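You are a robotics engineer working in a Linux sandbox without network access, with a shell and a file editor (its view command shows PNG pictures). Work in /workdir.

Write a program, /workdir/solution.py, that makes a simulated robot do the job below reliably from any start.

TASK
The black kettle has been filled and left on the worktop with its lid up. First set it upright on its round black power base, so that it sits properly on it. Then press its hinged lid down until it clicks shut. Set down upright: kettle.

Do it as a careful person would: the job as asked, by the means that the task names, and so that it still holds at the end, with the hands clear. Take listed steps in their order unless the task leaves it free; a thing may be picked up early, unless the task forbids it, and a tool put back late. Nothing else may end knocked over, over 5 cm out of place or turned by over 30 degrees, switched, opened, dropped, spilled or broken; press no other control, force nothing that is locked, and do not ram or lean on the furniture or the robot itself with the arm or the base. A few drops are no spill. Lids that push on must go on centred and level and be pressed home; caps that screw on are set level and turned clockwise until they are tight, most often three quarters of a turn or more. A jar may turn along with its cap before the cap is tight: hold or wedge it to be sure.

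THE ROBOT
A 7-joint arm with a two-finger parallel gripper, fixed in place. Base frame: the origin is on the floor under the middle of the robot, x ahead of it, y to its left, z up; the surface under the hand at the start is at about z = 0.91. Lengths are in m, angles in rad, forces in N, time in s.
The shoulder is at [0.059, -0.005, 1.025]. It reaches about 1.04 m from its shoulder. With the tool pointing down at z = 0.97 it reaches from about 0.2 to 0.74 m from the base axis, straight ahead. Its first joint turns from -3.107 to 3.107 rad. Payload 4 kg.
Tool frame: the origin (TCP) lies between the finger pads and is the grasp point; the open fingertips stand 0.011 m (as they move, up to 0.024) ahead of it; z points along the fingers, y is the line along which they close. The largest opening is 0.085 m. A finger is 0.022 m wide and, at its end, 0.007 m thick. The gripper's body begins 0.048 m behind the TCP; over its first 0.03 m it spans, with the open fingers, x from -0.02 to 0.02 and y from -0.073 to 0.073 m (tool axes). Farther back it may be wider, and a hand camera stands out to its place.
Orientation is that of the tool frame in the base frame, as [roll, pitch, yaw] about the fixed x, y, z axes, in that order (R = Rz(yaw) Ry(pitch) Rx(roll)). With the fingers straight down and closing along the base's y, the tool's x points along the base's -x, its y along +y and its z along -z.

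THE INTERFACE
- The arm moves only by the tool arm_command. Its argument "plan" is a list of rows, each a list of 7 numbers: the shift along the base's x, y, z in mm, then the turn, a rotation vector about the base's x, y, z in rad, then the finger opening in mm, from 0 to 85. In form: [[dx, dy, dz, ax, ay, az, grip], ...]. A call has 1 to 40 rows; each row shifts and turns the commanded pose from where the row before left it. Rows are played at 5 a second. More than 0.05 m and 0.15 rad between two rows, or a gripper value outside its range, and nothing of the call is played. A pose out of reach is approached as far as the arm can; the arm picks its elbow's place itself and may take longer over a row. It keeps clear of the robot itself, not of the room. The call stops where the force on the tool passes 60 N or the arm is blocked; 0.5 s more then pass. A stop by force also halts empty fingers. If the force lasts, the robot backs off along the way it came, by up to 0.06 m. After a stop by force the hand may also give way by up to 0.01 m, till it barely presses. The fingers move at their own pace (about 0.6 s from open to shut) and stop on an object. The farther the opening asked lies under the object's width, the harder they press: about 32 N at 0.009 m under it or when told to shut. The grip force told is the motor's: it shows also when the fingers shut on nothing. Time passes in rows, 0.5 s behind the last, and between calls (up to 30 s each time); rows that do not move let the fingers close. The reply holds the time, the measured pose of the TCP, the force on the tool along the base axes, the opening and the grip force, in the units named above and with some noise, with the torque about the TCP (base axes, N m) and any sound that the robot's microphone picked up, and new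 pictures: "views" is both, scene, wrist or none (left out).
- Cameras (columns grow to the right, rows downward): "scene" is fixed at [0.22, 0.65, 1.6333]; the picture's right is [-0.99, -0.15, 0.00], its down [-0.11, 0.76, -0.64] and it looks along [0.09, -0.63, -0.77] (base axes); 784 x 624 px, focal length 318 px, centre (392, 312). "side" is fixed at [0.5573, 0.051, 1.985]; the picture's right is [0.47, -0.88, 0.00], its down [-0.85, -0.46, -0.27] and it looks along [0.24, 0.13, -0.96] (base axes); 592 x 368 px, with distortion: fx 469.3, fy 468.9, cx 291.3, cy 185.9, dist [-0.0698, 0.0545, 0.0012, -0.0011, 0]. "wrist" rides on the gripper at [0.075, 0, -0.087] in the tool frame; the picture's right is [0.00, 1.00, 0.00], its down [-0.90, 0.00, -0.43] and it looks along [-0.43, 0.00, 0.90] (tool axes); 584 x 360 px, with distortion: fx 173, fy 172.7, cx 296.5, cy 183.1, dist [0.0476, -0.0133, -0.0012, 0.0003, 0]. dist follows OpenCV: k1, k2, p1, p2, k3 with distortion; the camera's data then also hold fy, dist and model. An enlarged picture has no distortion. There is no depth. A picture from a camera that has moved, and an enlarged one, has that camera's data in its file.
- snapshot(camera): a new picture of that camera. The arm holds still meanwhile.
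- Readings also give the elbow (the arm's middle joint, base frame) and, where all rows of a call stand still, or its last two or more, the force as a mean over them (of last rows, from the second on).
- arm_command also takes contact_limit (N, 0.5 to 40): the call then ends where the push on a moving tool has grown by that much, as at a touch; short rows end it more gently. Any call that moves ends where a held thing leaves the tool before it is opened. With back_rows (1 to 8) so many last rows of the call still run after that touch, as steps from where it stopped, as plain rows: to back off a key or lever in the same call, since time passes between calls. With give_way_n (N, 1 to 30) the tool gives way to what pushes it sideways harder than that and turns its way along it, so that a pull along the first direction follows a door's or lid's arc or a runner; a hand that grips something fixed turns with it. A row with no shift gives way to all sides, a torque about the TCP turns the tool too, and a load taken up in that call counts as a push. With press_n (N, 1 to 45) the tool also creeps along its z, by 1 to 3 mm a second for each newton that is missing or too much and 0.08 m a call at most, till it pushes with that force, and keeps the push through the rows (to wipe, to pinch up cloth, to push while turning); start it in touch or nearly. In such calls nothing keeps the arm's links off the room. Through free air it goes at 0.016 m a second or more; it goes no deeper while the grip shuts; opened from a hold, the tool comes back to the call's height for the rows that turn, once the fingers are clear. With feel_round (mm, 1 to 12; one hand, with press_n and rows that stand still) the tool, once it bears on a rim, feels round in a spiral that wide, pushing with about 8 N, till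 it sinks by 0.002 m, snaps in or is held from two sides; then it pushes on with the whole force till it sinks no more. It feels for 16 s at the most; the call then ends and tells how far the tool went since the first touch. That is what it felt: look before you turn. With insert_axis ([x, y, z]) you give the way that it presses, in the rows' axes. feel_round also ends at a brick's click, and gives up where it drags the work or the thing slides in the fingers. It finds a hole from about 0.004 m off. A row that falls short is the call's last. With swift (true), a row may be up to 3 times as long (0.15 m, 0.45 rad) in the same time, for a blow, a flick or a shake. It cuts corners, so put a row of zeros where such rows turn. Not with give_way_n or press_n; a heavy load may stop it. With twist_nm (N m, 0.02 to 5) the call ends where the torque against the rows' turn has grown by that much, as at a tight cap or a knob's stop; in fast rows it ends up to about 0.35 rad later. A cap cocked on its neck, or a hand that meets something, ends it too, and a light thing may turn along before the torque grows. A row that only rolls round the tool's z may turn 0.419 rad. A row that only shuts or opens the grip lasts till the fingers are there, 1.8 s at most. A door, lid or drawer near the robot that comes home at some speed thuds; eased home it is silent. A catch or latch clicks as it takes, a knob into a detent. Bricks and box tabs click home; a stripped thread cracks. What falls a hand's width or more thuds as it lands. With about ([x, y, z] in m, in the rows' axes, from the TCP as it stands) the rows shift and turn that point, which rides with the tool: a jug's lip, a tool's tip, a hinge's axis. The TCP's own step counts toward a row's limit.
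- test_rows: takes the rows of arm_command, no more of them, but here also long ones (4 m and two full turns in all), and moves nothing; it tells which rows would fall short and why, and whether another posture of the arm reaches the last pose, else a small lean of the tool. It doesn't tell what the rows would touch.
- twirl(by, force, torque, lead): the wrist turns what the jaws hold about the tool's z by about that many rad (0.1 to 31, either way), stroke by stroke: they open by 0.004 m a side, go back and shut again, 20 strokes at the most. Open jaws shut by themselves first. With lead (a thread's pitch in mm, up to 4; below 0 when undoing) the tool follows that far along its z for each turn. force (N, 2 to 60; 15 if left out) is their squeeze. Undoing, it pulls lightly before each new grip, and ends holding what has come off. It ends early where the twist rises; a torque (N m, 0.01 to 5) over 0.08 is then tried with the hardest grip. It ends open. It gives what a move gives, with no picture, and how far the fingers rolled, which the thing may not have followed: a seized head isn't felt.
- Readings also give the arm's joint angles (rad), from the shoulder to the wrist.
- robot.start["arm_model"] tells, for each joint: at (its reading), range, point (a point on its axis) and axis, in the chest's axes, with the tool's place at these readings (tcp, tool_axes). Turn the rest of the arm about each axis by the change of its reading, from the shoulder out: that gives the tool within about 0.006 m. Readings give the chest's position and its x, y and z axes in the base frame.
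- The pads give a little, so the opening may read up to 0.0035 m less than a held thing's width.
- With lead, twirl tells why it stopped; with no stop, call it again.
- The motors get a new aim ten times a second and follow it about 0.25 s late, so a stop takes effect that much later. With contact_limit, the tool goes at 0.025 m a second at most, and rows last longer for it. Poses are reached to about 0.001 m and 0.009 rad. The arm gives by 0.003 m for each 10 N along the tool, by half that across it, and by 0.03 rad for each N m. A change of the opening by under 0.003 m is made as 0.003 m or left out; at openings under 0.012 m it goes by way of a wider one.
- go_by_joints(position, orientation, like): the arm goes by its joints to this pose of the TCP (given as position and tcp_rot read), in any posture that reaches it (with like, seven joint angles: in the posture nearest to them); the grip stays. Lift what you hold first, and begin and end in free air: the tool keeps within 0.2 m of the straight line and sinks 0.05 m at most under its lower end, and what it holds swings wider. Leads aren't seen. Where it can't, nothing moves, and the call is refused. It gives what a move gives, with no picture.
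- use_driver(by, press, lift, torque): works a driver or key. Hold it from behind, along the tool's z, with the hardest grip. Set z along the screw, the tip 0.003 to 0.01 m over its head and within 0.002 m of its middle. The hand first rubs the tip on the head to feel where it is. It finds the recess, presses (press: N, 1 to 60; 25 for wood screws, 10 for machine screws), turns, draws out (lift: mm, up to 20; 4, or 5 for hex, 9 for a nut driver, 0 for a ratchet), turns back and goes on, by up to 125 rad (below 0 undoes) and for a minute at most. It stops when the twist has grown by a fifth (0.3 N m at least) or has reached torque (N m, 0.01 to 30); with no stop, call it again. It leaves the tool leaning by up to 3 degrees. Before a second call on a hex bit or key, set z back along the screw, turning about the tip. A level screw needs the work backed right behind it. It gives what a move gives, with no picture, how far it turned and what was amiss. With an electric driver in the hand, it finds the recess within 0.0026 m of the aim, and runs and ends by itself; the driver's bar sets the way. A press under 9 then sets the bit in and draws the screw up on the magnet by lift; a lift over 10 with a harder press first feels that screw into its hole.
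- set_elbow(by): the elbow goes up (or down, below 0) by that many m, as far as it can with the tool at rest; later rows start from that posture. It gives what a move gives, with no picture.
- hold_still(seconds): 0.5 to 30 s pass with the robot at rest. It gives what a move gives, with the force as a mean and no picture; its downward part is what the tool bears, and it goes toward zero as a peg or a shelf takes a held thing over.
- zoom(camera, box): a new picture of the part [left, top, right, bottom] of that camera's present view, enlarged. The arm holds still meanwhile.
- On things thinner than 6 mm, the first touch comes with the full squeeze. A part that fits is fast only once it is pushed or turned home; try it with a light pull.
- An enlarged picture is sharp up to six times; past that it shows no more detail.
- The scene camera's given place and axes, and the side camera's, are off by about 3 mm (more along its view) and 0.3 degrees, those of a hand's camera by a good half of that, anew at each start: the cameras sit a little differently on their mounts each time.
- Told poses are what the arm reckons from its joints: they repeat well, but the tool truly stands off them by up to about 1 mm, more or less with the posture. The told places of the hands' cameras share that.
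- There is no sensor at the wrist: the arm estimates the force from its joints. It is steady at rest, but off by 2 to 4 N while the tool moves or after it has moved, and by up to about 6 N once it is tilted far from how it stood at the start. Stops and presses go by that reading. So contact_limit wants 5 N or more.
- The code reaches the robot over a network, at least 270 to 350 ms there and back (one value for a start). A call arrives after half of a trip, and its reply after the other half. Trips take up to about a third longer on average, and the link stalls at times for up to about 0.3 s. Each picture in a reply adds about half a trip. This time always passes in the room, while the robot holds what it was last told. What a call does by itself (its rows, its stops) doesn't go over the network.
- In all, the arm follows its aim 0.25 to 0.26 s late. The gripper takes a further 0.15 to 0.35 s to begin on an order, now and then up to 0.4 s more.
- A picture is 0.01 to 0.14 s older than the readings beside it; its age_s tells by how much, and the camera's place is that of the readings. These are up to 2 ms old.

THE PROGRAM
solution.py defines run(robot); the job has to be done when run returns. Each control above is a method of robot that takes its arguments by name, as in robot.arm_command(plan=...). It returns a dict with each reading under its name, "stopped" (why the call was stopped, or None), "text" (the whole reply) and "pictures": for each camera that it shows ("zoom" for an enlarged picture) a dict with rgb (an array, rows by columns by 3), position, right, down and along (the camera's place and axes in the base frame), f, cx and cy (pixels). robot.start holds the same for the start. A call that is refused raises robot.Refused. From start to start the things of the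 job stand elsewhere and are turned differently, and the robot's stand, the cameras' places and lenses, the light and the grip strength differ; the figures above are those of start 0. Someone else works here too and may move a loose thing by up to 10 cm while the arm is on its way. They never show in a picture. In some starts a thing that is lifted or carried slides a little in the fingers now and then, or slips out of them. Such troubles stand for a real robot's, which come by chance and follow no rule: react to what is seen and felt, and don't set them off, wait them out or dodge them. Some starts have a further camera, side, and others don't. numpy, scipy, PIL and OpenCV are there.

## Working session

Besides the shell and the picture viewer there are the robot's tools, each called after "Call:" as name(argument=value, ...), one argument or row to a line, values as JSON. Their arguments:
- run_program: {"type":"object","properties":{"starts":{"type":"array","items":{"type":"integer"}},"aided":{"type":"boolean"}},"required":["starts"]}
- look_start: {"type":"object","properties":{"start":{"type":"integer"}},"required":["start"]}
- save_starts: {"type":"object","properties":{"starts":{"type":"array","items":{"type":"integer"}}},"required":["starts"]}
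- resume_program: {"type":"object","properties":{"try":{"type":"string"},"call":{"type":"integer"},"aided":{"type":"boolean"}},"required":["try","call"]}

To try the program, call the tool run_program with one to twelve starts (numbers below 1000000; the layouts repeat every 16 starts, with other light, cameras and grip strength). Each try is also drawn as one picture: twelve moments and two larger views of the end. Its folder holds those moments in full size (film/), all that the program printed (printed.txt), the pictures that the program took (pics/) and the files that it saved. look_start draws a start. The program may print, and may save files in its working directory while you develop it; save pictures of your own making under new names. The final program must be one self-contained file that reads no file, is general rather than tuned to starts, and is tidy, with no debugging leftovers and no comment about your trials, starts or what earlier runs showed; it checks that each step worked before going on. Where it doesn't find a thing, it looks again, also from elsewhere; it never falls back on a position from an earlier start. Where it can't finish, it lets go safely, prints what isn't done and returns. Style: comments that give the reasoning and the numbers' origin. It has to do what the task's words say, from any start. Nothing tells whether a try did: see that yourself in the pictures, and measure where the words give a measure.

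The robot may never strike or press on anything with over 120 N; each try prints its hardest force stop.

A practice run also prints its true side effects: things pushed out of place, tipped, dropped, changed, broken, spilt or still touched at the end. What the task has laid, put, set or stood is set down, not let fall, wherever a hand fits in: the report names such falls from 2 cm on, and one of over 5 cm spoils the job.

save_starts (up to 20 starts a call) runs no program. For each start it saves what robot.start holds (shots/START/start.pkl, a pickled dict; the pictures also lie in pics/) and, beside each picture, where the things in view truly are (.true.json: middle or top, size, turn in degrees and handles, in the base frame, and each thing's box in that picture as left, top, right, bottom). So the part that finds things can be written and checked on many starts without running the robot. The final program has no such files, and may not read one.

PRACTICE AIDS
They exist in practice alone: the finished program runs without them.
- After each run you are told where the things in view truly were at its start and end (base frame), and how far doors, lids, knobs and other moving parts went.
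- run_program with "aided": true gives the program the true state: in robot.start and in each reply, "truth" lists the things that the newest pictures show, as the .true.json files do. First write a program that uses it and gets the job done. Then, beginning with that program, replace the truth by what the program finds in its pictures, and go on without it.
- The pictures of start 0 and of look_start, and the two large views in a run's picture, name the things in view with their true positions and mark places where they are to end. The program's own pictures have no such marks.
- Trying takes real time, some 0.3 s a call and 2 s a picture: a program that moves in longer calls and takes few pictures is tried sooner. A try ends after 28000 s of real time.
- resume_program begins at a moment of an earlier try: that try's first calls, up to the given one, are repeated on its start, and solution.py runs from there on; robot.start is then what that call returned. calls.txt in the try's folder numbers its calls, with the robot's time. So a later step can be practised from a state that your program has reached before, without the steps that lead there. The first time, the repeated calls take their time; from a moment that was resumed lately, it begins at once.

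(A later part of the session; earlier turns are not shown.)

```bash
cd /workdir && cat src/c_view.py src/d_find.py
```

```text
def hand_parts(gap):
    g = 1000 * gap
    tip = 24.5 - 13.5 * (g / 85) ** 2.6
    parts = []
    for side in (-1, 1):
        pad = np.vstack([box((-11, 11), (g / 2, g / 2 + 7), [tip]),
                         box((-11, 11), (g / 2, g / 2 + 13), (tip - 7, tip - 38))])
        link = np.vstack([box((-w, w), [y], [z]) for w, y, z in (
            (19, g / 2, tip - 40), (13, g / 2 + 13, tip - 36), (13, g / 2 + 29, tip - 48),
            (13, 62 + g / 12, -60 - 0.3 * g), (13, 40, -95), (19, 6, -80))])
        parts += [pad * [1, side, 1], link * [1, side, 1]]
    parts += [np.vstack([box((-20, 20), (-20, 20), [-48]), box((-30, 30), (-42, 42), (-80, -105))]),
              box((-54, -30), (-22, 22), (-122, -82)),
              np.vstack([box((64, 97), (-13, 13), (-112, -82)), box([30], (-8, 8), (-126, -114))]),
              box((30, 76), (-46, 46), (-170, -135)),
              np.vstack([ring(42, -100, 12), ring(42, -260, 12)])]
    return [p / 1000 for p in parts]


class View:
    def __init__(self, picture, mount_error, robot_parts):
        self.eye = np.array(picture['position'], float)
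        self.axes = np.array([picture['right'], picture['down'], picture['along']], float)
        self.f = picture['f']
        self.centre = np.array([picture['cx'], picture['cy']], float) - 0.5
        self.mount_error = mount_error
        rgb = np.ascontiguousarray(picture['rgb'])
        if 'dist' in picture:
            (cx, cy), f = self.centre, self.f
            lens = np.array([[f, 0, cx], [0, picture.get('fy', f), cy], [0, 0, 1]])
            rgb = cv2.undistort(rgb, lens, np.array(picture['dist'], float), None,
                                np.array([[f, 0, cx], [0, f, cy], [0, 0, 1]]))
        self.rgb = rgb
        hidden = ndimage.binary_opening(rgb.max(2) == 0, np.ones((3, 3))).astype(np.uint8) if 'dist' in picture else np.zeros(rgb.shape[:2], np.uint8)
        for part in robot_parts:
            if self.depth(part).max() > 0.01:
                cv2.fillConvexPoly(hidden, cv2.convexHull(self.project(part).astype(np.int32)), 1)
        hidden = cv2.dilate(hidden, np.ones((5, 5), np.uint8))
        self.log = np.log(cv2.GaussianBlur(rgb.astype(np.float32), (0, 0), 0.9) + 10)
        self.log[hidden > 0] = np.nan
        self.tone = self.log @ np.float32([2.0, 0.0, -1.3])

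    def depth(self, points):
        return (points - self.eye) @ self.axes[2]

    def project(self, points):
        local = (points - self.eye) @ self.axes.T
        return self.centre + self.f * local[..., :2] / np.maximum(local[..., 2:], 0.005)

    def sample(self, pixels, image=None):
        image = self.tone if image is None else image
        flat = pixels.reshape(-1, 2)
        values = ndimage.map_coordinates(image, flat.T[::-1], order=1, cval=np.nan)
        return values.reshape(pixels.shape[:-1])


class Thing:
    def __init__(self, parts, foot, axes):
        self.parts, self.foot, self.axes = parts, np.array(foot, float), axes
        self.pivot = np.zeros(3)
        self.support = 0.0

    def copy(self):
        return Thing(self.parts, self.foot, self.axes)

    def placed(self):
        return [p @ self.axes.T + self.foot for p in self.parts]

    @property
    def yaw(self):
        return bearing(self.axes[:, 0])

    @property
    def tilt(self):
        return np.arccos(min(1.0, self.axes[2, 2]))

    def pose(self, local):
        return self.foot + self.axes @ local[0], self.axes @ local[1]


def outline(view, things, spacing=0.005):
    hulls, found = [], []
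    for index, thing in enumerate(things):
        for part in thing.placed():
            if view.depth(part).min() < 0.01:
                part = part[view.depth(part) > 0.01]
                if len(part) < 4:
                    continue
            pixels = view.project(part)
            a = cv2.convexHull(pixels.astype(np.float32), returnPoints=False)[:, 0]
            b = np.roll(a, -1)
            normal = unit((pixels[b] - pixels[a]) @ [[0, -1], [1, 0]] + 1e-9)
            hulls.append((normal, (normal * pixels[a]).sum(1)))
            length = np.linalg.norm(pixels[b] - pixels[a], axis=1) * view.depth(part[a]) / view.f
            run = np.r_[0, np.cumsum(length)]
            at = np.arange(spacing / 2, run[-1], spacing)
            edge = np.searchsorted(run, at) - 1
            share = ((at - run[edge]) / length[edge])[:, None]
            found.append(np.column_stack([part[a[edge]] * (1 - share) + part[b[edge]] * share,
                                          normal[edge], np.full(len(edge), index)]))
    if not found:
        return np.zeros((0, 3)), np.zeros((0, 2)), np.zeros(0, int)
    found = np.vstack(found)
    points, normals = found[:, :3], found[:, 3:5]
    outside = view.project(points) + normals * (0.002 * view.f / view.depth(points))[:, None]
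    keep = np.isfinite(view.sample(outside))
    for normal, offset in hulls:
        keep &= (outside @ normal.T - offset).max(1) > 0
    return points[keep], normals[keep], found[keep, 5].astype(int)


def find_edges(view, points, normals, reach):
    scale = view.f / view.depth(points)
    steps = np.linspace(-reach, reach, 25)
    half = np.maximum(1.0, scale * max(0.0008, reach / 10))[:, None, None] * normals[:, None]
    along = (0.0015 * scale)[:, None, None] * (normals @ [[0, 1], [-1, 0]])[:, None]
    line = view.project(points)[:, None] + (scale[:, None] * steps)[..., None] * normals[:, None]
    rise = sum(view.sample(line + half + k * along) - view.sample(line - half + k * along) for k in (-1, 0, 1)) / 3
    rise = np.nan_to_num(np.maximum(rise, -0.4 * rise))
    peak = (rise[:, 1:-1] >= rise[:, :-2]) & (rise[:, 1:-1] > rise[:, 2:])
    best = 1 + (peak * rise[:, 1:-1] * np.exp(-(steps[1:-1] / reach) ** 2)).argmax(1)
    before, at, after = (rise[np.arange(len(best)), best + k] for k in (-1, 0, 1))
    offset = steps[best] + (steps[1] - steps[0]) * np.clip(0.5 * (after - before) / (2 * at - before - after + 1e-6), -0.5, 0.5)
    return offset, peak.any(1) * np.clip((at - 0.04) / 0.2, 0, 1)


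def fit(things, slack, views, others=(), reaches=(0.012, 0.012, 0.008, 0.006, 0.004, 0.003, 0.003)):
    n = 6 * len(things)
    sigma = np.r_[np.ravel(slack), np.repeat([v.mount_error for v in views], 2)]
    moved = np.zeros(len(sigma))
    centres = [v.centre for v in views]
    for reach in reaches:
        rows, errors, strengths, owners, heights = [np.zeros((0, len(sigma)))], [[]], [[]], [[]], [[]]
        for k, view in enumerate(views):
            view.centre = centres[k] + view.f * moved[n + 2 * k:n + 2 * k + 2]
            points, normals, owner = outline(view, [*things, *others])
            points, normals, owner = (a[owner < len(things)] for a in (points, normals, owner))
            if len(points):
                offset, strength = find_edges(view, points, normals, reach)
                depth = view.depth(points)
                slope = ((view.project(points) - view.centre) * normals).sum(1) / view.f
                outward = np.column_stack([normals, -slope]) @ view.axes
                row = np.zeros((len(points), len(sigma)))
                for i, thing in enumerate(things):
                    row[:, 6 * i:6 * i + 6] = (owner == i)[:, None] * np.hstack([outward, np.cross(points - thing.foot - thing.axes @ thing.pivot, outward)])
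                row[:, n + 2 * k:n + 2 * k + 2] = normals * depth[:, None]
                rows.append(row), errors.append(offset), strengths.append(strength), owners.append(owner), heights.append(points[:, 2])
            view.centre = centres[k]
        rows, errors, strengths, owners, heights = map(np.concatenate, (rows, errors, strengths, owners, heights))
        step = np.zeros(len(sigma))
        for width in (reach, reach / 2, reach / 3, reach / 3):
            weight = strengths / (1 + ((errors - rows @ step) / width) ** 2) ** 2 / 0.003 ** 2
            information = (rows.T * weight) @ rows + np.diag(sigma ** -2.0)
            step = np.linalg.solve(information, (rows.T * weight) @ errors - moved / sigma ** 2)
        moved += step
        for i, thing in enumerate(things):
            pivot = thing.foot + thing.axes @ thing.pivot + step[6 * i:6 * i + 3]
            thing.axes = turn(step[6 * i + 3:6 * i + 6]) @ thing.axes
            thing.foot = pivot - thing.axes @ thing.pivot
    agree = strengths * np.exp(-((errors - rows @ step) / 0.0015) ** 2)
    doubt = np.sqrt(np.diag(np.linalg.inv(information)))
    for i, thing in enumerate(things):
        thing.support = agree[owners == i].sum() / ((owners == i).sum() + 10)
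        top = (owners == i) & (heights > thing.foot[2] + 0.235)
        thing.top_support = agree[top].sum() / (top.sum() + 3)
        thing.seen = (owners == i).sum()
        thing.doubt = doubt[6 * i:6 * i + 6]
    return moved[n:].reshape(-1, 2)


def best_fit(guesses, slack, views, others=(), **how):
    for guess in guesses:
        fit([guess], [slack], views, others, **how)
    return max(guesses, key=lambda guess: guess.support)


STANDING = (0.05, 0.05, 1e-4, 1e-4, 1e-4, 0.5)
LYING = (0.05, 0.05, 1e-4, 1e-4, 1e-4, 1e-4)
RAISED = (0.02, 0.02, 0.003, 0.04, 0.04, 0.2)
FINE = (0.008, 0.006, 0.005, 0.004, 0.003, 0.003)


def kettle_at(foot, yaw, lid, base=None):
    away = 1.0 if base is None else apart(foot, base.foot)
    height, axes = 0.0, turn(yaw * UP)
    if away < 0.09:
        height = SEAT if away < 0.011 else RIM
    elif away < 0.166:
        tilt = np.arctan2(RIM, away - 0.01)
        height, axes = 0.078 * np.sin(tilt), turn(tilt * level(bearing(foot - base.foot) + np.pi / 2)) @ axes
    return Thing(kettle_parts(lid), np.r_[foot[:2], TOP + height], axes)


def refit(kettle, views, base):
    if kettle.foot[2] < TOP + 0.001:
        return fit([kettle], [STANDING], views)
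    return fit([kettle], [RAISED], views, [base], reaches=FINE)


def contrast(view, inside, outside):
    rise = view.sample(view.project(outside)) - view.sample(view.project(inside))
    return np.nan_to_num(np.clip(rise, -0.3, 0.4)) * (view.depth(inside) > 0.02)


def plane(middle, half, step=0.01):
    span = np.arange(-half, half + step / 2, step)
    return middle + np.stack(np.meshgrid(span, span, [0.0], indexing='ij'), -1)[:, :, 0]


def likely_places(views, profile, grid, count):
    angle, radius, height = np.array(profile, float).T
    score = 0
    for view in views:
        places = grid[..., None, :]
        outward = level(bearing(view.eye - places) + deg(angle))
        edge = places + radius[:, None] * outward + height[:, None] * UP
        sight = unit(view.eye - edge)
        across = 0.011 * unit(outward - sight * (outward * sight).sum(-1, keepdims=True))
        score = score + contrast(view, edge - across, edge + across).mean(-1)
    peaks = np.argwhere(score == ndimage.maximum_filter(score, 7))
    return grid[tuple(peaks[np.argsort(-score[tuple(peaks.T)])[:count]].T)]


def search_base(views, grid, others=()):
    profile = [(a, 0.09, 0.023 * (abs(a) > 90)) for a in range(-180, 180, 15)]
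    found = [Thing(base_parts(), place, np.eye(3)) for place in likely_places(views, profile, grid, 5)]
    return best_fit(found, LYING, views, others)


def best_match(views, candidates, shifts, width):
    tried = []
    for thing in candidates:
        score = np.zeros(len(shifts))
        for view in views:
            points, normals, _ = outline(view, [thing], 1.7 * width)
            moved, across = points + shifts[:, None], width * normals @ view.axes[:2]
            score += contrast(view, moved - across, moved + across).sum(1) / (len(points) + 10)
        thing.foot = thing.foot + shifts[score.argmax()]
        tried.append((score.max(), thing))
    return max(tried, key=lambda pair: pair[0])[1]


def search_kettle(views, grid, lid, base=None, last=None):
    profile = [(a, 0.079 - 0.1 * z, z) for a in (-90, 90) for z in np.linspace(0.02, 0.18, 7)]
    profile += [(a, 0.078, 0) for a in range(-60, 61, 20)] + [(a, 0.06, 0.196) for a in range(120, 241, 30)]
    shifts = box(*[np.linspace(-0.02, 0.02, 9)] * 2, [0])
    if base is not None:
        grid = grid + RIM * UP * (apart(grid, base.foot) < 0.13)[..., None]
    found = [best_match(views, [kettle_at(place, yaw, lid, base) for yaw in deg(np.arange(0, 360, 10))], shifts, 0.006)
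             for place in likely_places(views, profile, grid, 3)]
    if last is not None:
        found.append(kettle_at(last.foot, last.yaw, lid, base))
    for kettle in found:
        refit(kettle, views, base)
    return max(found, key=lambda kettle: kettle.support)


def cord_on_seat(view, base):
    grid = plane(base.foot + SEAT * UP, 0.07, 0.001)
    edges = ndimage.gaussian_gradient_magnitude(view.sample(view.project(grid), view.log[..., 1]), 1.2)
    points = grid[(apart(grid, base.foot) < 0.06) & (edges > 0.04)]
    if len(points) < 300:
        return None
    near = points[apart(points, 0) <= np.median(apart(points, 0))]
    return near.mean(0), np.cross(UP, np.linalg.eigh(np.cov(points.T))[1][:, -1])


class Worktop:
    def __init__(self, views, base, kettle):
        grid = plane(base.foot, 0.6)
        self.corner = grid[0, 0]
        away = np.linalg.norm(grid - base.foot, axis=-1)
        votes = np.zeros(away.shape)
        for view in views:
            pixels = view.project(grid)
            red, green, blue = (view.sample(pixels, view.log[..., k]) for k in range(3))
            covered = np.zeros(view.tone.shape, np.uint8)
            for part in kettle.placed():
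                cv2.fillConvexPoly(covered, cv2.convexHull(view.project(part).astype(np.int32)), 1)
            seen = np.isfinite(red) & (view.depth(grid) > 0.05) & (view.sample(pixels, covered.astype(np.float32)) == 0)
            look = np.stack([red, red - green, green - blue], -1)
            usual = look[seen & (away > 0.1) & (away < 0.25)]
            if len(usual) > 200:
                for k in (0, 1):
                    usual = usual[usual[:, k] >= np.median(usual[:, k])]
                off = look - np.median(usual, 0)
                votes += seen * np.where((off[..., 0] > -0.55) & (off[..., 2] - off[..., 1] < 0.13), 1, -1)
        free = (votes > 0) | (away < 0.1) | (np.linalg.norm((grid - kettle.foot)[..., :2], axis=-1) < 0.14)
        free = ndimage.median_filter(free, 5)
        self.room = 0.01 * (ndimage.distance_transform_edt(free) - ndimage.distance_transform_edt(~free))

    def clearance(self, points):
        cells = (points - self.corner)[..., :2] / 0.01
        return ndimage.map_coordinates(self.room, np.moveaxis(cells, -1, 0), order=1, mode='nearest')
```

```bash
cd /workdir && cat src/e_arm.py dev/hook.py
```

```text
def aim(azimuth, pitch, roll=0.0):
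    forward = level(azimuth) * np.cos(pitch) - UP * np.sin(pitch)
    across = level(azimuth - np.pi / 2)
    return np.column_stack([np.cross(across, forward), across, forward]) @ turn(roll * UP)


class Arm:
    def __init__(self, robot):
        self.robot, self.reading, self.grip, self.clicked = robot, robot.start, 85, False
        model = robot.start['arm_model']
        shoulder, elbow, wrist = np.array(model['point'])[[1, 3, 5]]
        self.shoulder = shoulder + robot.start['chest position']
        self.upper, self.fore, self.hand = map(np.linalg.norm, (elbow - shoulder, wrist - elbow, model['tcp'] - wrist))
        self.cameras = {name: View(robot.start['pictures'][name], 0, []) for name in ('wrist', 'scene')}
        self.scene_skew, self.scene_error = np.zeros(2), 0.007
        self.eye = (self.cameras['wrist'].eye - self.tcp) @ self.axes
        self.eye_axes = self.cameras['wrist'].axes @ self.axes

    @property
    def tcp(self):
        return np.array(self.reading['position'])

    @property
    def axes(self):
        return Rotation.from_euler('xyz', self.reading['tcp_rot']).as_matrix()

    @property
    def force(self):
        return np.array(self.reading['force'])

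    def call(self, control, **arguments):
        reply = getattr(self.robot, control)(**arguments)
        self.reading = {**self.reading, **reply}
        self.clicked |= any(line.startswith('heard') and 'click' in line for line in reply['text'].splitlines())
        return reply

    def posture(self, tcp, axes, elbow_out=0.0):
        reach = tcp - self.hand * axes[:, 2] - self.shoulder
        length = np.linalg.norm(reach)
        if not 0.262 < length < self.upper + self.fore - 0.008:
            return None
        elbow = np.arccos((length ** 2 - self.upper ** 2 - self.fore ** 2) / (2 * self.upper * self.fore))
        lean = np.arccos(reach[2] / length) - np.arcsin(self.fore * np.sin(elbow) / length)
        upper = turn(elbow_out * reach / length) @ turn(bearing(reach) * UP) @ turn([0, lean, 0])
        shoulder = Rotation.from_matrix(upper).as_euler('ZYZ') * [1, 1, -1] if elbow_out else (bearing(reach), lean, 0)
        rest = turn([0, -elbow, 0]) @ upper.T @ axes @ turn(np.pi * UP)
        wrists = [(np.arctan2(-s * rest[1, 2], s * rest[0, 2]), s * np.arccos(np.clip(rest[2, 2], -1, 1)),
                   np.arctan2(-s * rest[2, 1], -s * rest[2, 0])) for s in (1, -1)]
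        wrist = min(wrists, key=lambda w: w[0] ** 2 + w[2] ** 2)
        return np.r_[shoulder, elbow, wrist] if abs(wrist[1]) < 1.8 else None

    def reaches(self, poses):
        return all(self.posture(*pose) is not None for pose in poses)

    def move(self, *poses, speed=0.15, grip=None, rest=1, **guard):
        self.grip = self.grip if grip is None else grip
        rows, (tcp, axes) = [], (self.tcp, self.axes)
        for next_tcp, next_axes in poses:
            shift, spin = next_tcp - tcp, turn_between(axes, next_axes)
            count = int(max(np.linalg.norm(shift), np.linalg.norm(spin) / 4) / (speed / 5)) + 1
            rows += [[*(1000 * shift / count).tolist(), *(spin / count).tolist(), self.grip]] * count
            tcp, axes = next_tcp, next_axes
        rows += [[0, 0, 0, 0, 0, 0, self.grip]] * rest
        return not any(self.call('arm_command', plan=rows[i:i + 40], **guard)['stopped'] for i in range(0, len(rows), 40))

    def shift(self, by, **how):
        return self.move((self.tcp + by, self.axes), **how)

        self.move(grip=opening, rest=6)

    def swing(self, tcp, axes, elbow_out=0.0):
        like = self.posture(tcp, axes, elbow_out)
        if like is None:
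            return False
        stops = [(tcp, axes, like)]
        if abs(like - self.reading['joint angles'])[[2, 4]].max() > 1.4:
            heading = bearing(self.tcp + tcp)
            straight = 0.5 * level(heading) + 1.28 * UP, aim(heading, deg(13))
            stops.insert(0, (*straight, self.posture(*straight) * [1, 1, 0, 1, 0, 0, 0]))
        for position, orientation, joints in stops:
            if self.call('go_by_joints', position=position.tolist(), like=joints.tolist(),
                         orientation=Rotation.from_matrix(orientation).as_euler('xyz').tolist())['stopped']:
                return False
        return np.linalg.norm(self.tcp - tcp) < 0.02

    def view(self, camera, around=None, radius=0.0):
        lens = self.cameras[camera]
        if camera == 'wrist':
            lens.eye, lens.axes = self.tcp + self.axes @ self.eye, self.eye_axes @ self.axes.T
        if around is None:
            picture = self.call('snapshot', camera=camera)['pictures'][camera]
        else:
            size = lens.rgb.shape[1::-1]
            pixels = lens.project(around + radius * BALL)
            low, high = np.clip(pixels.min(0), 0, size), np.clip(pixels.max(0), 0, size)
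            if (high - low).min() < 20:
                return []
            picture = self.call('zoom', camera=camera, box=[int(x) for x in (*low, *high)])['pictures']['zoom']
        parts = [part @ self.axes.T + self.tcp for part in hand_parts(self.reading['finger_gap'])]
        if camera == 'wrist':
            return [View(picture, 0.005, parts[:5])]
        joints = [self.tcp - self.hand * self.axes[:, 2], np.array(self.reading['elbow']), self.shoulder]
        parts += [np.vstack([a + 0.065 * BALL, b + 0.065 * BALL]) for a, b in zip(joints, joints[1:])]
        view = View(picture, self.scene_error, parts)
        view.centre += view.f * self.scene_skew
        return [view]

    def views(self, around=None, radius=0.0):
        return self.view('wrist', around, radius) + self.view('scene', around, radius)


# ---- development only ----
import pickle as _pk
np.set_printoptions(precision=1, suppress=True, linewidth=200)
_T = {}
_call, _view = Arm.call, Arm.view
_SAVED = []
def _fk(m, q, chest):
    R = np.eye(3); t = np.zeros(3); P = []
    for i in range(7):
        p = np.array(m['point'][i]) + chest; P.append(R @ p + t)
        r = turn(unit(np.array(m['axis'][i])) * (q[i] - m['at'][i])); t = t + R @ (p - r @ p); R = R @ r
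    return R @ (np.array(m['tcp']) + chest) + t, R @ np.array(m['tool_axes']).T, P
def _c(self, control, **kw):
    q0 = np.array(self.reading['joint angles'])
    r = _call(self, control, **kw)
    if control == 'go_by_joints':
        q1 = np.array(r['joint angles']); pts = []
        for s in np.linspace(0, 1, 15):
            p, R, P = _fk(self.robot.start['arm_model'], q0 + s * (q1 - q0), np.array(self.robot.start['chest position']))
            pts += [np.vstack(hand_parts(0.085)) @ R.T + p]
        pts = np.vstack(pts); far = apart(pts, 0) > 0.42
        print('   swing', q0, q1, 'far top %.2f low %.2f' % (pts[far, 2].max(), pts[:, 2].min()))
    for t in r.get('truth') or []: _T.setdefault(t['name'], {}).update(t)
    if r.get('stopped'): print('   STOP', r['stopped'][:90])
    for l in r['text'].splitlines():
        if l.startswith('heard'): print('   ', l, r.get('time'))
    if control in ('zoom', 'snapshot'):
        _SAVED.append(dict(cam=kw['camera'], pic=r['pictures'].get('zoom') or r['pictures'][kw['camera']], p=self.tcp, R=self.axes, gap=self.reading['finger_gap'], elbow=self.reading['elbow'], time=self.reading['time'], truth=_pk.loads(_pk.dumps(_T))))
    return r
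Arm.call = _c
def _true_kettle():
    k = _T['kettle']; l = _T['kettle lid']; c = np.array(k['centre'])
    R = Rotation.align_vectors([np.array(k['handles'][0]) - c, np.array(l['pivot']) - c, np.array(l['axis']) * 0.1], [[0.094, 0, 0.015], [0.030, 0, 0.101], [0, 0.1, 0]])[0].as_matrix()
    return c - R @ [0.0315, 0, 0.098], R
def _lean(R):
    y = bearing(R[:, 0]); return np.degrees([R[:, 2] @ level(y), R[:, 2] @ level(y + np.pi / 2)])
def _log(self, tag, *a):
    arm = self.arm; k, b = self.kettle, self.base; r = arm.reading
    s = '%5.1f %-9s %s' % (r['time'], tag, ' '.join(str(np.round(np.array(x) * 1.0, 2).tolist()) for x in a))
    if not a:
        s += 'K %s y%.0f ln%s s%.2f B s%.2f k-b%s' % ((k.foot * 1000).round().astype(int), np.degrees(k.yaw), _lean(k.axes), k.support, b.support, ((k.foot - b.foot) * 1000).round().astype(int))
        if 'kettle' in _T and 'kettle base' in _T:
            c, R = _true_kettle(); B = np.r_[_T['kettle base']['top'][:2], TOP]
            s += ' | eK%s ey%.1f eB%s T k-b%s ln%s by%.0f lid%.0f' % (((k.foot - c) * 1000).round().astype(int), np.degrees(wrap(k.yaw - bearing(R[:, 0]))), ((b.foot - B)[:2] * 1000).round().astype(int), ((c - B) * 1000).round().astype(int), _lean(R), _T['kettle base']['yaw'], _T['kettle lid']['now'])
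        s += ' | F%s g%.1f/%.0f' % (np.round(r['force']).astype(int), r['finger_gap'] * 1000, r['grip_force'])
        if tag in ('ready', 'hold', 'swivelled', 'pushed'): s += ' q%s' % np.array(r['joint angles'])
    if _SAVED: _SAVED[-1].setdefault('tag', tag); _SAVED[-1].setdefault('skew', arm.scene_skew)
    print(s)
Job.log = _log
_run = run
def run(robot):
    try: _run(robot)
    finally: _pk.dump(_SAVED, open('data.pkl', 'wb'))
```

```bash
cd /workdir && cat src/f_job.py
```

```text
HIGH = 1.28
CARRY = RIM + 0.012
SWEEP = RIM + 0.004
GRIP_POINT = np.array([0.1255, 0, 0.10])
LIFT = (GRIP_POINT + 0.003 * aim(deg(-90), deg(30))[:, 2], aim(deg(-90), deg(30), deg(-35)))
LIFT_ENTRY = (LIFT[0], aim(deg(-90), deg(30), deg(-15)))
PRESS_AXES = aim(deg(-90), deg(25))
PRESS = (np.array([-0.013, -0.002, 0.228]) + PRESS_AXES @ (0.011, 0, -0.024), PRESS_AXES)
HELD = (0.002, 0.002, 0.008, 0.02, 0.02, 0.15)
NUDGED = (0.008, 0.008, *LYING[2:])


class Unfinished(Exception):
    pass


def backed(pose, by=0.09):
    return pose[0] - by * level(bearing(pose[1][:, 2])), pose[1]


def behind_lid(angle, off):
    axes = aim(deg(-90), deg(20))
    return HINGE + turn([0, angle, 0]) @ (-0.08, 0.025, off) - 0.024 * axes[:, 2], axes


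def upright(place, yaw, height=0.0):
    return Thing([], np.r_[place[:2], TOP + height], turn(yaw * UP))


def leg(start, end, step=0.02):
    spin = ((end.yaw - bearing(end.foot)) % (2 * np.pi) - (start.yaw - bearing(start.foot)) % (2 * np.pi)
            + bearing(end.foot) - bearing(start.foot))
    count = int(max(apart(start.foot, end.foot), 0.15 * abs(spin)) / step) + 1
    return [upright(start.foot + s * (end.foot - start.foot), start.yaw + s * spin, end.foot[2] - TOP)
            for s in np.arange(1, count + 1) / count]


class Job:
    def __init__(self, robot):
        self.arm = Arm(robot)
        self.kettle = self.base = self.worktop = self.cord = self.hold = self.kettle_views = None
        self.lid, self.seated, self.latched = LID_UP, False, False

    def log(self, *a):
        pass

    def overhead(self, tcp, axes):
        outward = level(bearing(tcp))
        askew = wrap(bearing(axes[:, 2]) - bearing(tcp))
        options = [(abs(radius - apart(tcp, 0)) + 0.15 * abs(share * askew), radius, share)
                   for radius in np.arange(0.38, 0.621, 0.02) for share in (0, 0.15, 0.3, 0.5)]
        for _, radius, share in sorted(options):
            pose = radius * outward + HIGH * UP, turn(-share * askew * UP) @ axes
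            if self.arm.reaches([pose]):
                return pose
        raise Unfinished('the arm cannot get above the kettle')

    def rise(self):
        arm = self.arm
        if arm.tcp[2] < HIGH - 0.02 and not arm.move(self.overhead(arm.tcp, arm.axes)):
            raise Unfinished('the way up is blocked')

    def overlook(self, target, aside=0.0):
        self.rise()
        tcp = np.clip(apart(target, 0) - 0.3, 0.42, 0.62) * level(bearing(target) + aside) + HIGH * UP
        sight = target - tcp - 0.1 * UP
        pitch = np.clip(np.arctan2(-sight[2], apart(sight, 0) + 0.05) - deg(15), deg(25), deg(50))
        if not self.arm.swing(tcp, aim(bearing(sight), pitch)):
            raise Unfinished('the arm cannot get to where it would look from')

    def draw_in(self):
        arm = self.arm
        inward = 0.33 * level(bearing(arm.tcp))
        arm.move((inward + arm.tcp[2] * UP, arm.axes), (inward + HIGH * UP, arm.axes))

    def survey(self):
        grid = plane(np.array([0.3, 0, TOP]), 0.9)
        views = []
        for direction in deg([-10, -55, 35, -100, 80]):
            self.overlook(0.75 * level(direction) + TOP * UP)
            views = views[:-1] + self.arm.views()
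            self.kettle = search_kettle(views, grid, self.lid)
            self.base = search_base(views, grid, [self.kettle])
            self.log('survey')
            if min(self.kettle.support, self.base.support) > 0.25:
                return
        raise Unfinished('the kettle or its base is nowhere in sight')

    def find_kettle(self):
        middle = self.kettle.foot + 0.13 * UP
        for aside in (0, 0.35, -0.35):
            self.overlook(middle, aside)
            views = self.arm.views(middle, 0.3)
            for lid in (LID_UP, 0.0):
                kettle = search_kettle(views, plane(np.r_[middle[:2], TOP], 0.15), lid, self.base, self.kettle)
                self.log('find', lid, kettle.support, kettle.top_support)
                if kettle.top_support > 0.2:
                    break
            if kettle.support > 0.35:
                self.kettle, self.lid, self.kettle_views = kettle, lid, views
                self.log('kettle')
                return True
        return False

    def find_base(self):
        arm, kettle = self.arm, self.kettle
        for aside in (0.3, 0, -0.3) if apart(kettle.foot, self.base.foot) < 0.17 else (0, -0.3, 0.3):
            self.overlook(self.base.foot, aside)
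            wide = arm.views()
            base = search_base(wide, plane(self.base.foot, 0.15), [kettle])
            covered = apart(kettle.foot, base.foot) < 0.17
            views = arm.views((kettle.foot + base.foot) / 2 + 0.12 * UP, 0.24) if covered else arm.views(base.foot, 0.14)
            if covered:
                pairs = [(kettle.copy(), guess) for guess in (base, self.base.copy())]
                for pair in pairs:
                    fit(pair, [RAISED, LYING], views + self.kettle_views, reaches=FINE)
                kettle, base = max(pairs, key=lambda pair: pair[0].support + pair[1].support)
            else:
                fit([base], [LYING], views, [kettle])
            if base.support > 0.3:
                self.kettle, self.base, self.worktop = kettle, base, Worktop(wide + wide[:1], base, kettle)
                self.cord = None if covered else cord_on_seat(views[0], base)
                self.seated = apart(kettle.foot, base.foot) < 0.011 and kettle.tilt < deg(1.5)
                self.log('base')
                return True
            self.log('no base', base.support)
        return False

    def look(self):
        if not (self.kettle and self.find_kettle() and self.find_base()):
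            self.survey()
            if not (self.find_kettle() and self.find_base()):
                raise Unfinished('the kettle or its base cannot be made out')

    def liftable(self, kettle):
        grasp = kettle.pose(LIFT)
        return self.arm.reaches([grasp, backed(grasp)])

    def approach(self, grasp, opening, elbow_out=0.0):
        arm, kettle = self.arm, self.kettle
        ready = backed(kettle.pose(grasp))
        self.rise()
        above = self.overhead(*ready)
        if not (arm.swing(*above, elbow_out) or arm.swing(*above)):
            raise Unfinished('the arm cannot get above the handle')
        if not arm.move(ready, grip=opening):
            arm.move(above)
            return False
        before = kettle.foot
        skews = refit(kettle, arm.views(kettle.foot + 0.13 * UP, 0.2), self.base)
        self.log('ready')
        if kettle.support > 0.3 and apart(before, kettle.foot) < 0.015:
            arm.scene_skew, arm.scene_error = arm.scene_skew + skews[-1], 0.002
            if arm.move(backed(kettle.pose(grasp), 0.05), rest=0) and arm.move(kettle.pose(grasp), contact_limit=8):
                return True
            arm.move(ready)
        else:
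            kettle.foot = before
        arm.move(above)
        return False

    def withdraw(self):
        arm = self.arm
        arm.move(backed((arm.tcp, arm.axes)), speed=0.06)
        self.rise()

    def plan_swivel(self):
        kettle = self.kettle
        pivot = kettle.foot - 0.02 * level(kettle.yaw)
        start = (kettle.yaw - bearing(kettle.foot)) % (2 * np.pi)

        def swung(angle):
            return upright(pivot + 0.02 * level(kettle.yaw + angle), kettle.yaw + angle, kettle.foot[2] - TOP)

        angles = np.arange(0, 2 * np.pi, deg(5)) - start
        margin = ndimage.distance_transform_edt([self.liftable(swung(a)) for a in angles])
        if not margin.any():
            raise Unfinished('the kettle stands out of reach')
        goal = min(angles[margin >= min(5, margin.max())], key=abs)
        steps = np.linspace(0, goal, int(abs(goal) / deg(8)) + 2)
        best = (np.inf, None, None)
        for side in deg(np.arange(-90, 101, 10)):
            for pitch in deg([25, 40, 50]):
                axes = aim(np.pi + side, pitch)
                grasp, poses, last = (GRIP_POINT - 0.006 * axes[:, 2], axes), [], None
                for angle in steps:
                    pose = swung(angle).pose(grasp)
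                    joints = self.arm.posture(*pose)
                    if joints is None or not self.arm.reaches([backed(pose)]) or last is not None and abs(joints - last).max() > 0.6:
                        break
                    poses.append(pose)
                    last = joints
                if len(poses) > 1:
                    askew = max(abs(wrap(bearing(p[1][:, 2]) - bearing(kettle.foot))) for p in poses)
                    cost = 3 * abs(goal - steps[len(poses) - 1]) + askew + 2 * max(0, abs(side) - deg(70)) + abs(pitch - deg(40))
                    best = min(best, (cost, grasp, [swung(a) for a in steps[1:len(poses)]]), key=lambda plan: plan[0])
        if best[1] is None:
            raise Unfinished('the handle points where the arm cannot reach it')
        return best[1:]

    def swivel(self):
        arm, kettle = self.arm, self.kettle
        grasp, way = self.plan_swivel()
        self.log('swivel', np.degrees(wrap(way[-1].yaw - kettle.yaw)), np.degrees(wrap(bearing(grasp[1][:, 2]) - np.pi)), np.degrees(np.arcsin(-grasp[1][2, 2])))
        planned = kettle.foot
        if not self.approach(grasp, 42):
            return
        arm.set_grip(0)
        if 0.017 < arm.reading['finger_gap'] < 0.028:
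            arm.move(*[(tcp + kettle.foot - planned, axes) for tcp, axes in (k.pose(grasp) for k in way)], speed=0.1)
            kettle.foot, kettle.axes = way[-1].foot, way[-1].axes
        self.log('swivelled')
        arm.set_grip(42)
        self.withdraw()

    def plan_route(self):
        base = self.base
        outward = bearing(base.foot)
        extent = np.vstack([ring(0.078, 0, 16), 0.125 * level(deg([-60.0])), [(0.137, 0, 0), (0.16, -0.02, 0), (0.18, 0.06, 0), (0.16, 0.12, 0)]])
        height = CARRY if self.cord is None else SWEEP
        best = (np.inf, None)
        for yaw in outward + deg(np.arange(80, 151, 5)):
            goal = upright(base.foot, yaw, height)
            if not (self.liftable(goal) and self.arm.reaches([goal.pose(behind_lid(LID_UP, 0.045)), goal.pose(PRESS)])):
                continue
            for entry in outward + np.pi + deg(np.arange(-90, 41, 10)):
                for bend in deg([0, -25, 25, -50, 50]):
                    via = upright(base.foot + 0.06 * level(entry + bend), yaw, height)
                    gate = upright(via.foot + 0.15 * level(entry), yaw, CARRY)
                    way = leg(self.kettle, gate, 0.04) + leg(gate, via, 0.04) + leg(via, goal, 0.04)
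                    room = self.worktop.clearance(np.array([k.foot + extent @ k.axes.T for k in way]))
                    cost = 0.1 * (np.clip(0.04 - room, 0, 0.08) ** 2).sum() + 1e-3 * (yaw - outward - deg(115)) ** 2 + 1e-4 * bend ** 2
                    if self.cord is not None:
                        aside = np.array([k.foot - self.cord[0] for k in way[-6:-2]]) @ self.cord[1]
                        cost += 2 * min((np.maximum(0.055 - side * aside, 0) ** 2).mean() for side in (-1, 1))
                    best = min(best, (cost, [gate, via, goal]), key=lambda plan: plan[0])
        if best[1] is None:
            raise Unfinished('the base stands out of reach')
        return best[1]

    @property
    def holding(self):
        return self.hold is not None and self.arm.reading['grip_force'] > 6 and self.arm.reading['finger_gap'] > 0.039

    def follow(self):
        kettle, arm = self.kettle, self.arm
        kettle.axes = arm.axes @ self.hold[1].T
        kettle.foot = arm.tcp - kettle.axes @ self.hold[0]

    def check_hold(self):
        kettle, base, arm = self.kettle, self.base, self.arm
        self.follow()
        if not self.holding:
            self.log('lost')
            return False
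        views = arm.view('scene', (kettle.foot + base.foot) / 2 + 0.12 * UP, 0.2 + apart(kettle.foot, base.foot) / 3)
        pinch = arm.tcp + arm.axes @ LIFT[1].T @ (GRIP_POINT - LIFT[0])
        pivot = np.array([GRIP_POINT[0], 0, self.hold[0][2]])
        swung = [turn(angle * UP) @ kettle.axes for angle in deg(np.arange(-30, 31, 2))]
        guesses = [Thing(kettle.parts, pinch - axes @ pivot, axes) for axes in (kettle.axes, *swung)]
        guesses = guesses[0], best_match(views, guesses[1:], box([0], [0], np.arange(-0.03, 0.007, 0.003)), 0.003)
        for guess in guesses:
            guess.pivot = pivot
        seen = best_fit(guesses, HELD, views, reaches=FINE[1:])
        if seen.support > 0.3:
            kettle.foot, kettle.axes = seen.foot, seen.axes
            self.hold = (arm.tcp - kettle.foot) @ kettle.axes, kettle.axes.T @ arm.axes
        kettle.support = seen.support
        nudged = best_fit([base.copy()], NUDGED, views, [kettle])
        if nudged.support > 0.3:
            base.foot = nudged.foot
        base.support = nudged.support
        self.log('hold')
        slid, swung = self.hold[0][2] - LIFT[0][2], np.linalg.norm(turn_between(LIFT[1], self.hold[1]))
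        return seen.support > 0.15 and slid < 0.03 and swung < deg(35)

    def carry(self, goal, hop, speed):
        way = leg(self.kettle, goal)
        for part in np.array_split(way, -(-len(way) // hop)):
            levelled = upright(self.kettle.foot, self.kettle.yaw, goal.foot[2] - TOP)
            self.arm.move(*[k.pose(self.hold) for k in (levelled, *part)], speed=speed, rest=3)
            if not self.check_hold():
                return False
        return True

    def place(self):
        arm, kettle, base = self.arm, self.kettle, self.base
        gate, via, goal = self.plan_route()
        self.log('route', *[np.r_[(k.foot - base.foot)[:2] * 1000, np.degrees(k.yaw)].astype(int) for k in (gate, via)], self.cord is not None)
        planned, askew = base.foot, apart(kettle.foot, base.foot) < 0.17
        if not self.approach(LIFT_ENTRY, 47, deg(55) * (apart(base.foot, 0) > 0.86)):
            return
        arm.move(kettle.pose(LIFT), grip=49, rest=3, speed=0.1)
        arm.set_grip(39)
        self.hold = LIFT
        arm.shift((TOP + CARRY + 0.002 - kettle.foot[2]) * UP, speed=0.02, rest=3)

        def shifted(stop):
            return upright(stop.foot + base.foot - planned, stop.yaw, stop.foot[2] - TOP)

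        over = (self.check_hold() and self.carry(gate, 6, 0.06) and not askew
                and self.carry(shifted(via), 2, 0.04) and self.carry(shifted(goal), 2, 0.04))
        for _ in range(2):
            if over and (apart(kettle.foot, base.foot) > 0.003 or kettle.tilt > deg(1)):
                over = self.carry(upright(base.foot, kettle.yaw, SWEEP), 2, 0.03)
        if not over and self.holding and apart(kettle.foot, base.foot) < 0.17:
            arm.move(*[k.pose(self.hold) for k in leg(kettle, upright(shifted(gate).foot, kettle.yaw, CARRY))], speed=0.04)
        self.put_down()

    def put_down(self):
        arm = self.arm
        if self.holding:
            arm.shift(-0.06 * UP, speed=0.01, contact_limit=9)
        self.follow()
        self.log('down')
        self.hold = None
        arm.set_grip(49)
        arm.move((arm.tcp, arm.axes @ LIFT[1].T @ LIFT_ENTRY[1]), speed=0.1, grip=47)
        self.withdraw()

    def shut_lid(self):
        arm, kettle = self.arm, self.kettle
        arm.clicked = False
        knob, axes = kettle.pose(PRESS)
        start = kettle.pose(behind_lid(LID_UP, 0.045)) if self.lid else (knob + 0.05 * UP, axes)
        arm.move(backed(start, 0.12), grip=0)
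        arm.move(start, speed=0.1)
        if self.lid:
            arm.move(*[kettle.pose(behind_lid(deg(a), 0.022)) for a in (82, 70, 60, 50, 40, 30)], speed=0.03, contact_limit=10)
        self.log('pushed')
        arm.move((knob + 0.015 * UP, axes), speed=0.05, rest=3)
        rest = arm.force[2]
        arm.shift(-0.03 * UP, speed=0.01, contact_limit=6)
        depth = 0.0
        while not arm.clicked and arm.force[2] - rest < 46 and arm.tcp[2] > knob[2] - 0.02 and depth < 0.07:
            arm.shift(-0.003 * UP, speed=0.01, rest=2)
            depth += 0.003
        self.log('pressed', arm.clicked, (arm.tcp[2] - knob[2]) * 1000, arm.force[2] - rest, depth * 1000)
        self.latched = arm.clicked
        arm.shift((depth + 0.03) * UP, speed=0.05)
        arm.move(backed((arm.tcp, arm.axes), 0.2))


def run(robot):
    job = Job(robot)
    try:
        job.draw_in()
        for _ in range(12):
            job.look()
            if not job.seated:
                job.place() if job.liftable(job.kettle) else job.swivel()
            elif job.lid or not job.latched:
                job.shut_lid()
            else:
                print('Done')
                return
        raise Unfinished('too many attempts')
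    except (Unfinished, robot.Refused) as why:
        print('Not done:', why)
```

```bash
cd /workdir && cat dev/h.py && cat dev/s2.py dev/s4.py dev/p1.py && ls runs | tail -8 && ls runs/030_start25 2>/dev/null | head; ls runs | wc -l
```

```text
import sys,pickle,glob,time,json,copy
sys.path.insert(0,'/workdir/dev')
for f in ('src/a_geom.py','src/b_shapes.py','src/c_view.py','src/d_find.py','src/e_arm.py','src/f_job.py'): exec(open('/workdir/'+f).read())
from mos import mosaic
from kin import Kin
np.set_printoptions(precision=3,suppress=True,linewidth=200)
def data(s): return pickle.load(open(glob.glob(f'/workdir/runs/01[34]_start{s}/data.pkl')[0],'rb'))
def mkview(pic,cam,p,R,gap,q=None,K=None):
    parts=[x@R.T+p for x in hand_parts(gap)]
    if cam=='wrist': parts=parts[:5]
    elif K is not None:
        P=K.fk(q)[2]; ch=[p-0.26*R[:,2],P[5],P[3],P[1]]
        parts+=[np.vstack([a+0.065*BALL,b+0.065*BALL]) for a,b in zip(ch,ch[1:])]
    return View(pic,0.005 if cam=='wrist' else 0.007,parts)
def kin_of(s): return Kin(pickle.load(open(f'/workdir/shots/{s}/start.pkl','rb'))['arm_model'])
def dview(d,K): return mkview(d['pic'],d['cam'],d['p'],d['R'],d.get('gap',0.085),d['q'],K)
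def tk(T):
    k=T['kettle']; a=deg(k['yaw']); c=np.array(k['centre'])-0.0315*level(a); c[2]=k['centre'][2]-0.098
    return Thing(kettle_parts(deg(T['kettle lid']['now'])),c,turn(a*UP))
def tb(T): return Thing(base_parts(),np.r_[T['kettle base']['top'][:2],0.91],np.eye(3))
def draw(v,things,shift=(0,0),up=1):
    c=v.centre; v.centre=c+v.f*np.array(shift); im=v.rgb[:,:,::-1].copy(); im[np.isnan(v.tone)]//=2
    if up!=1: im=cv2.resize(im,None,fx=up,fy=up,interpolation=cv2.INTER_CUBIC)
    P,N,o=outline(v,things,0.004)
    for u in v.project(P): cv2.circle(im,tuple(int(x) for x in np.round(((u+.5)*up-.5)*16)),14,(0,255,0),-1,cv2.LINE_AA,4)
    v.centre=c; return im

def load(run): return pickle.load(open(glob.glob(f'/workdir/runs/{run}*/data.pkl')[0],'rb'))
SHOULDER=np.array([0.059,-0.005,1.025])
def vw(d):
    parts=[x@d['R'].T+d['p'] for x in hand_parts(d['gap'])]
    if d['cam']=='wrist': return View(d['pic'],0.005,parts[:5])
    J=[d['p']-0.31*d['R'][:,2],np.array(d['elbow']),SHOULDER]
    return View(d['pic'],0.007,parts+[np.vstack([a+0.065*BALL,b+0.065*BALL]) for a,b in zip(J,J[1:])])
def tk6(T):
    k=T['kettle']; l=T['kettle lid']; c=np.array(k['centre'])
    R=Rotation.align_vectors([np.array(k['handles'][0])-c,np.array(l['pivot'])-c,np.array(l['axis'])*0.1],[[0.094,0,0.015],[0.030,0,0.101],[0,0.1,0]])[0].as_matrix()
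    return Thing(kettle_parts(deg(l['now'])),c-R@[0.0315,0,0.098],R)
from h import *
D=load(sys.argv[1]); t0,t1=float(sys.argv[2]),float(sys.argv[3]); nc=int(sys.argv[4]) if len(sys.argv)>4 else 4
S=[d for d in D if t0<=d['time']<=t1]
sk=[d['skew'] for d in D if 'skew' in d and d['time']<=t0][-1]
ims=[]
for d in S:
    v=vw(d)
    ims.append(draw(v,[tk6(d['truth']),tb(d['truth'])],sk if d['cam']=='scene' else (0,0),up=2))
mosaic(ims,nc,labels=['%s %.0f'%(d['cam'],d['time']) for d in S])
from h import *
np.set_printoptions(precision=1)
for run in sys.argv[1:]:
    D=load(run); T0=None; print(run)
    for d in D:
        T=d['truth']
        if 'kettle cord' not in T or 'kettle lid' not in T: continue
        if T0 is None: T0=T; print(T['kettle cord'],T['kettle base'])
        if d.get('tag') in('hold','base','down','kettle'):
            K=tk6(T);B=tb(T)
            if apart(K.foot,B.foot)<0.13: print('%4d'%d['time'],d['tag'],'k-b',((K.foot-B.foot)*1e3).round(),'base',((B.foot-tb(T0).foot)*1e3).round()[:2],T['kettle base']['yaw'],'cord',(np.array(T['kettle cord']['centre'])-T0['kettle cord']['centre'])*1e3,((np.array(T['kettle cord']['corners'])-T0['kettle cord']['corners'])*1e3).round().astype(int).tolist())
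exec(open('dev/h.py').read())
class FR:
    def __init__(s,n): s.start=pickle.load(open(f'shots/{n}/start.pkl','rb'))
def show_route(job,stops):
    b=job.base.foot; sp=np.arange(-300,300,1.5)*0.001
    g=b+np.stack(np.meshgrid(-sp,-sp,[0.0],indexing='ij'),-1)[:,:,0]
    v=job.wide[0]; px=v.project(g).astype(np.float32); im=cv2.remap(v.rgb,px[...,0],px[...,1],cv2.INTER_LINEAR)[:,:,::-1].copy()
    room=job.worktop.clearance(g); im[abs(room)<0.002]=(0,0,255)
    P=lambda p:tuple(int(x) for x in (200-(p-b)[1::-1]*1000/1.5))
    last=job.kettle
    for k in stops:
        cv2.circle(im,P(k.foot),52,(0,255,0),1); cv2.line(im,P(last.foot),P(k.foot),(255,255,0),1); last=k
        cv2.circle(im,P(k.foot+0.115*level(k.yaw-deg(60))),6,(0,255,255),1); cv2.circle(im,P(k.foot+0.125*level(k.yaw)),6,(255,0,255),1)
    if job.cord is not None:
        t=np.cross(UP,job.cord[1]); cv2.line(im,P(job.cord[0]-0.05*t),P(job.cord[0]+0.05*t),(255,255,255),1)
    return im
if __name__=='__main__':
  ims=[];L=[]
  for run in sys.argv[1:]:
    D=load(run); n=int(run.split('start')[1]); job=Job(FR(n%16))
    i=[j for j,d in enumerate(D) if d.get('tag') in('cord','base')][0]
    job.kettle,job.base=tk6(D[i]['truth']),tb(D[i]['truth']); job.wide=[vw(D[i-3]),vw(D[i-2])]
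    job.worktop=Worktop(job.wide+job.wide[:1],job.base,job.kettle); job.cord=cord_on_seat(vw(D[i-1]),job.base)
    t=time.time(); st=job.plan_route(); print(run,[np.r_[(k.foot-job.base.foot)[:2]*1000,np.degrees(k.yaw)].astype(int).tolist() for k in st],job.cord is not None,'%.1fs'%(time.time()-t))
    ims.append(show_route(job,st)); L.append(run)
  mosaic(ims,4,W=1600,g=0.6,labels=L)
028_start13
029_start13
030_start16
030_start17
030_start20
030_start21
030_start22
030_start25
calls.txt
data.pkl
film
film.png
pics
printed.txt
solution.py
58
```

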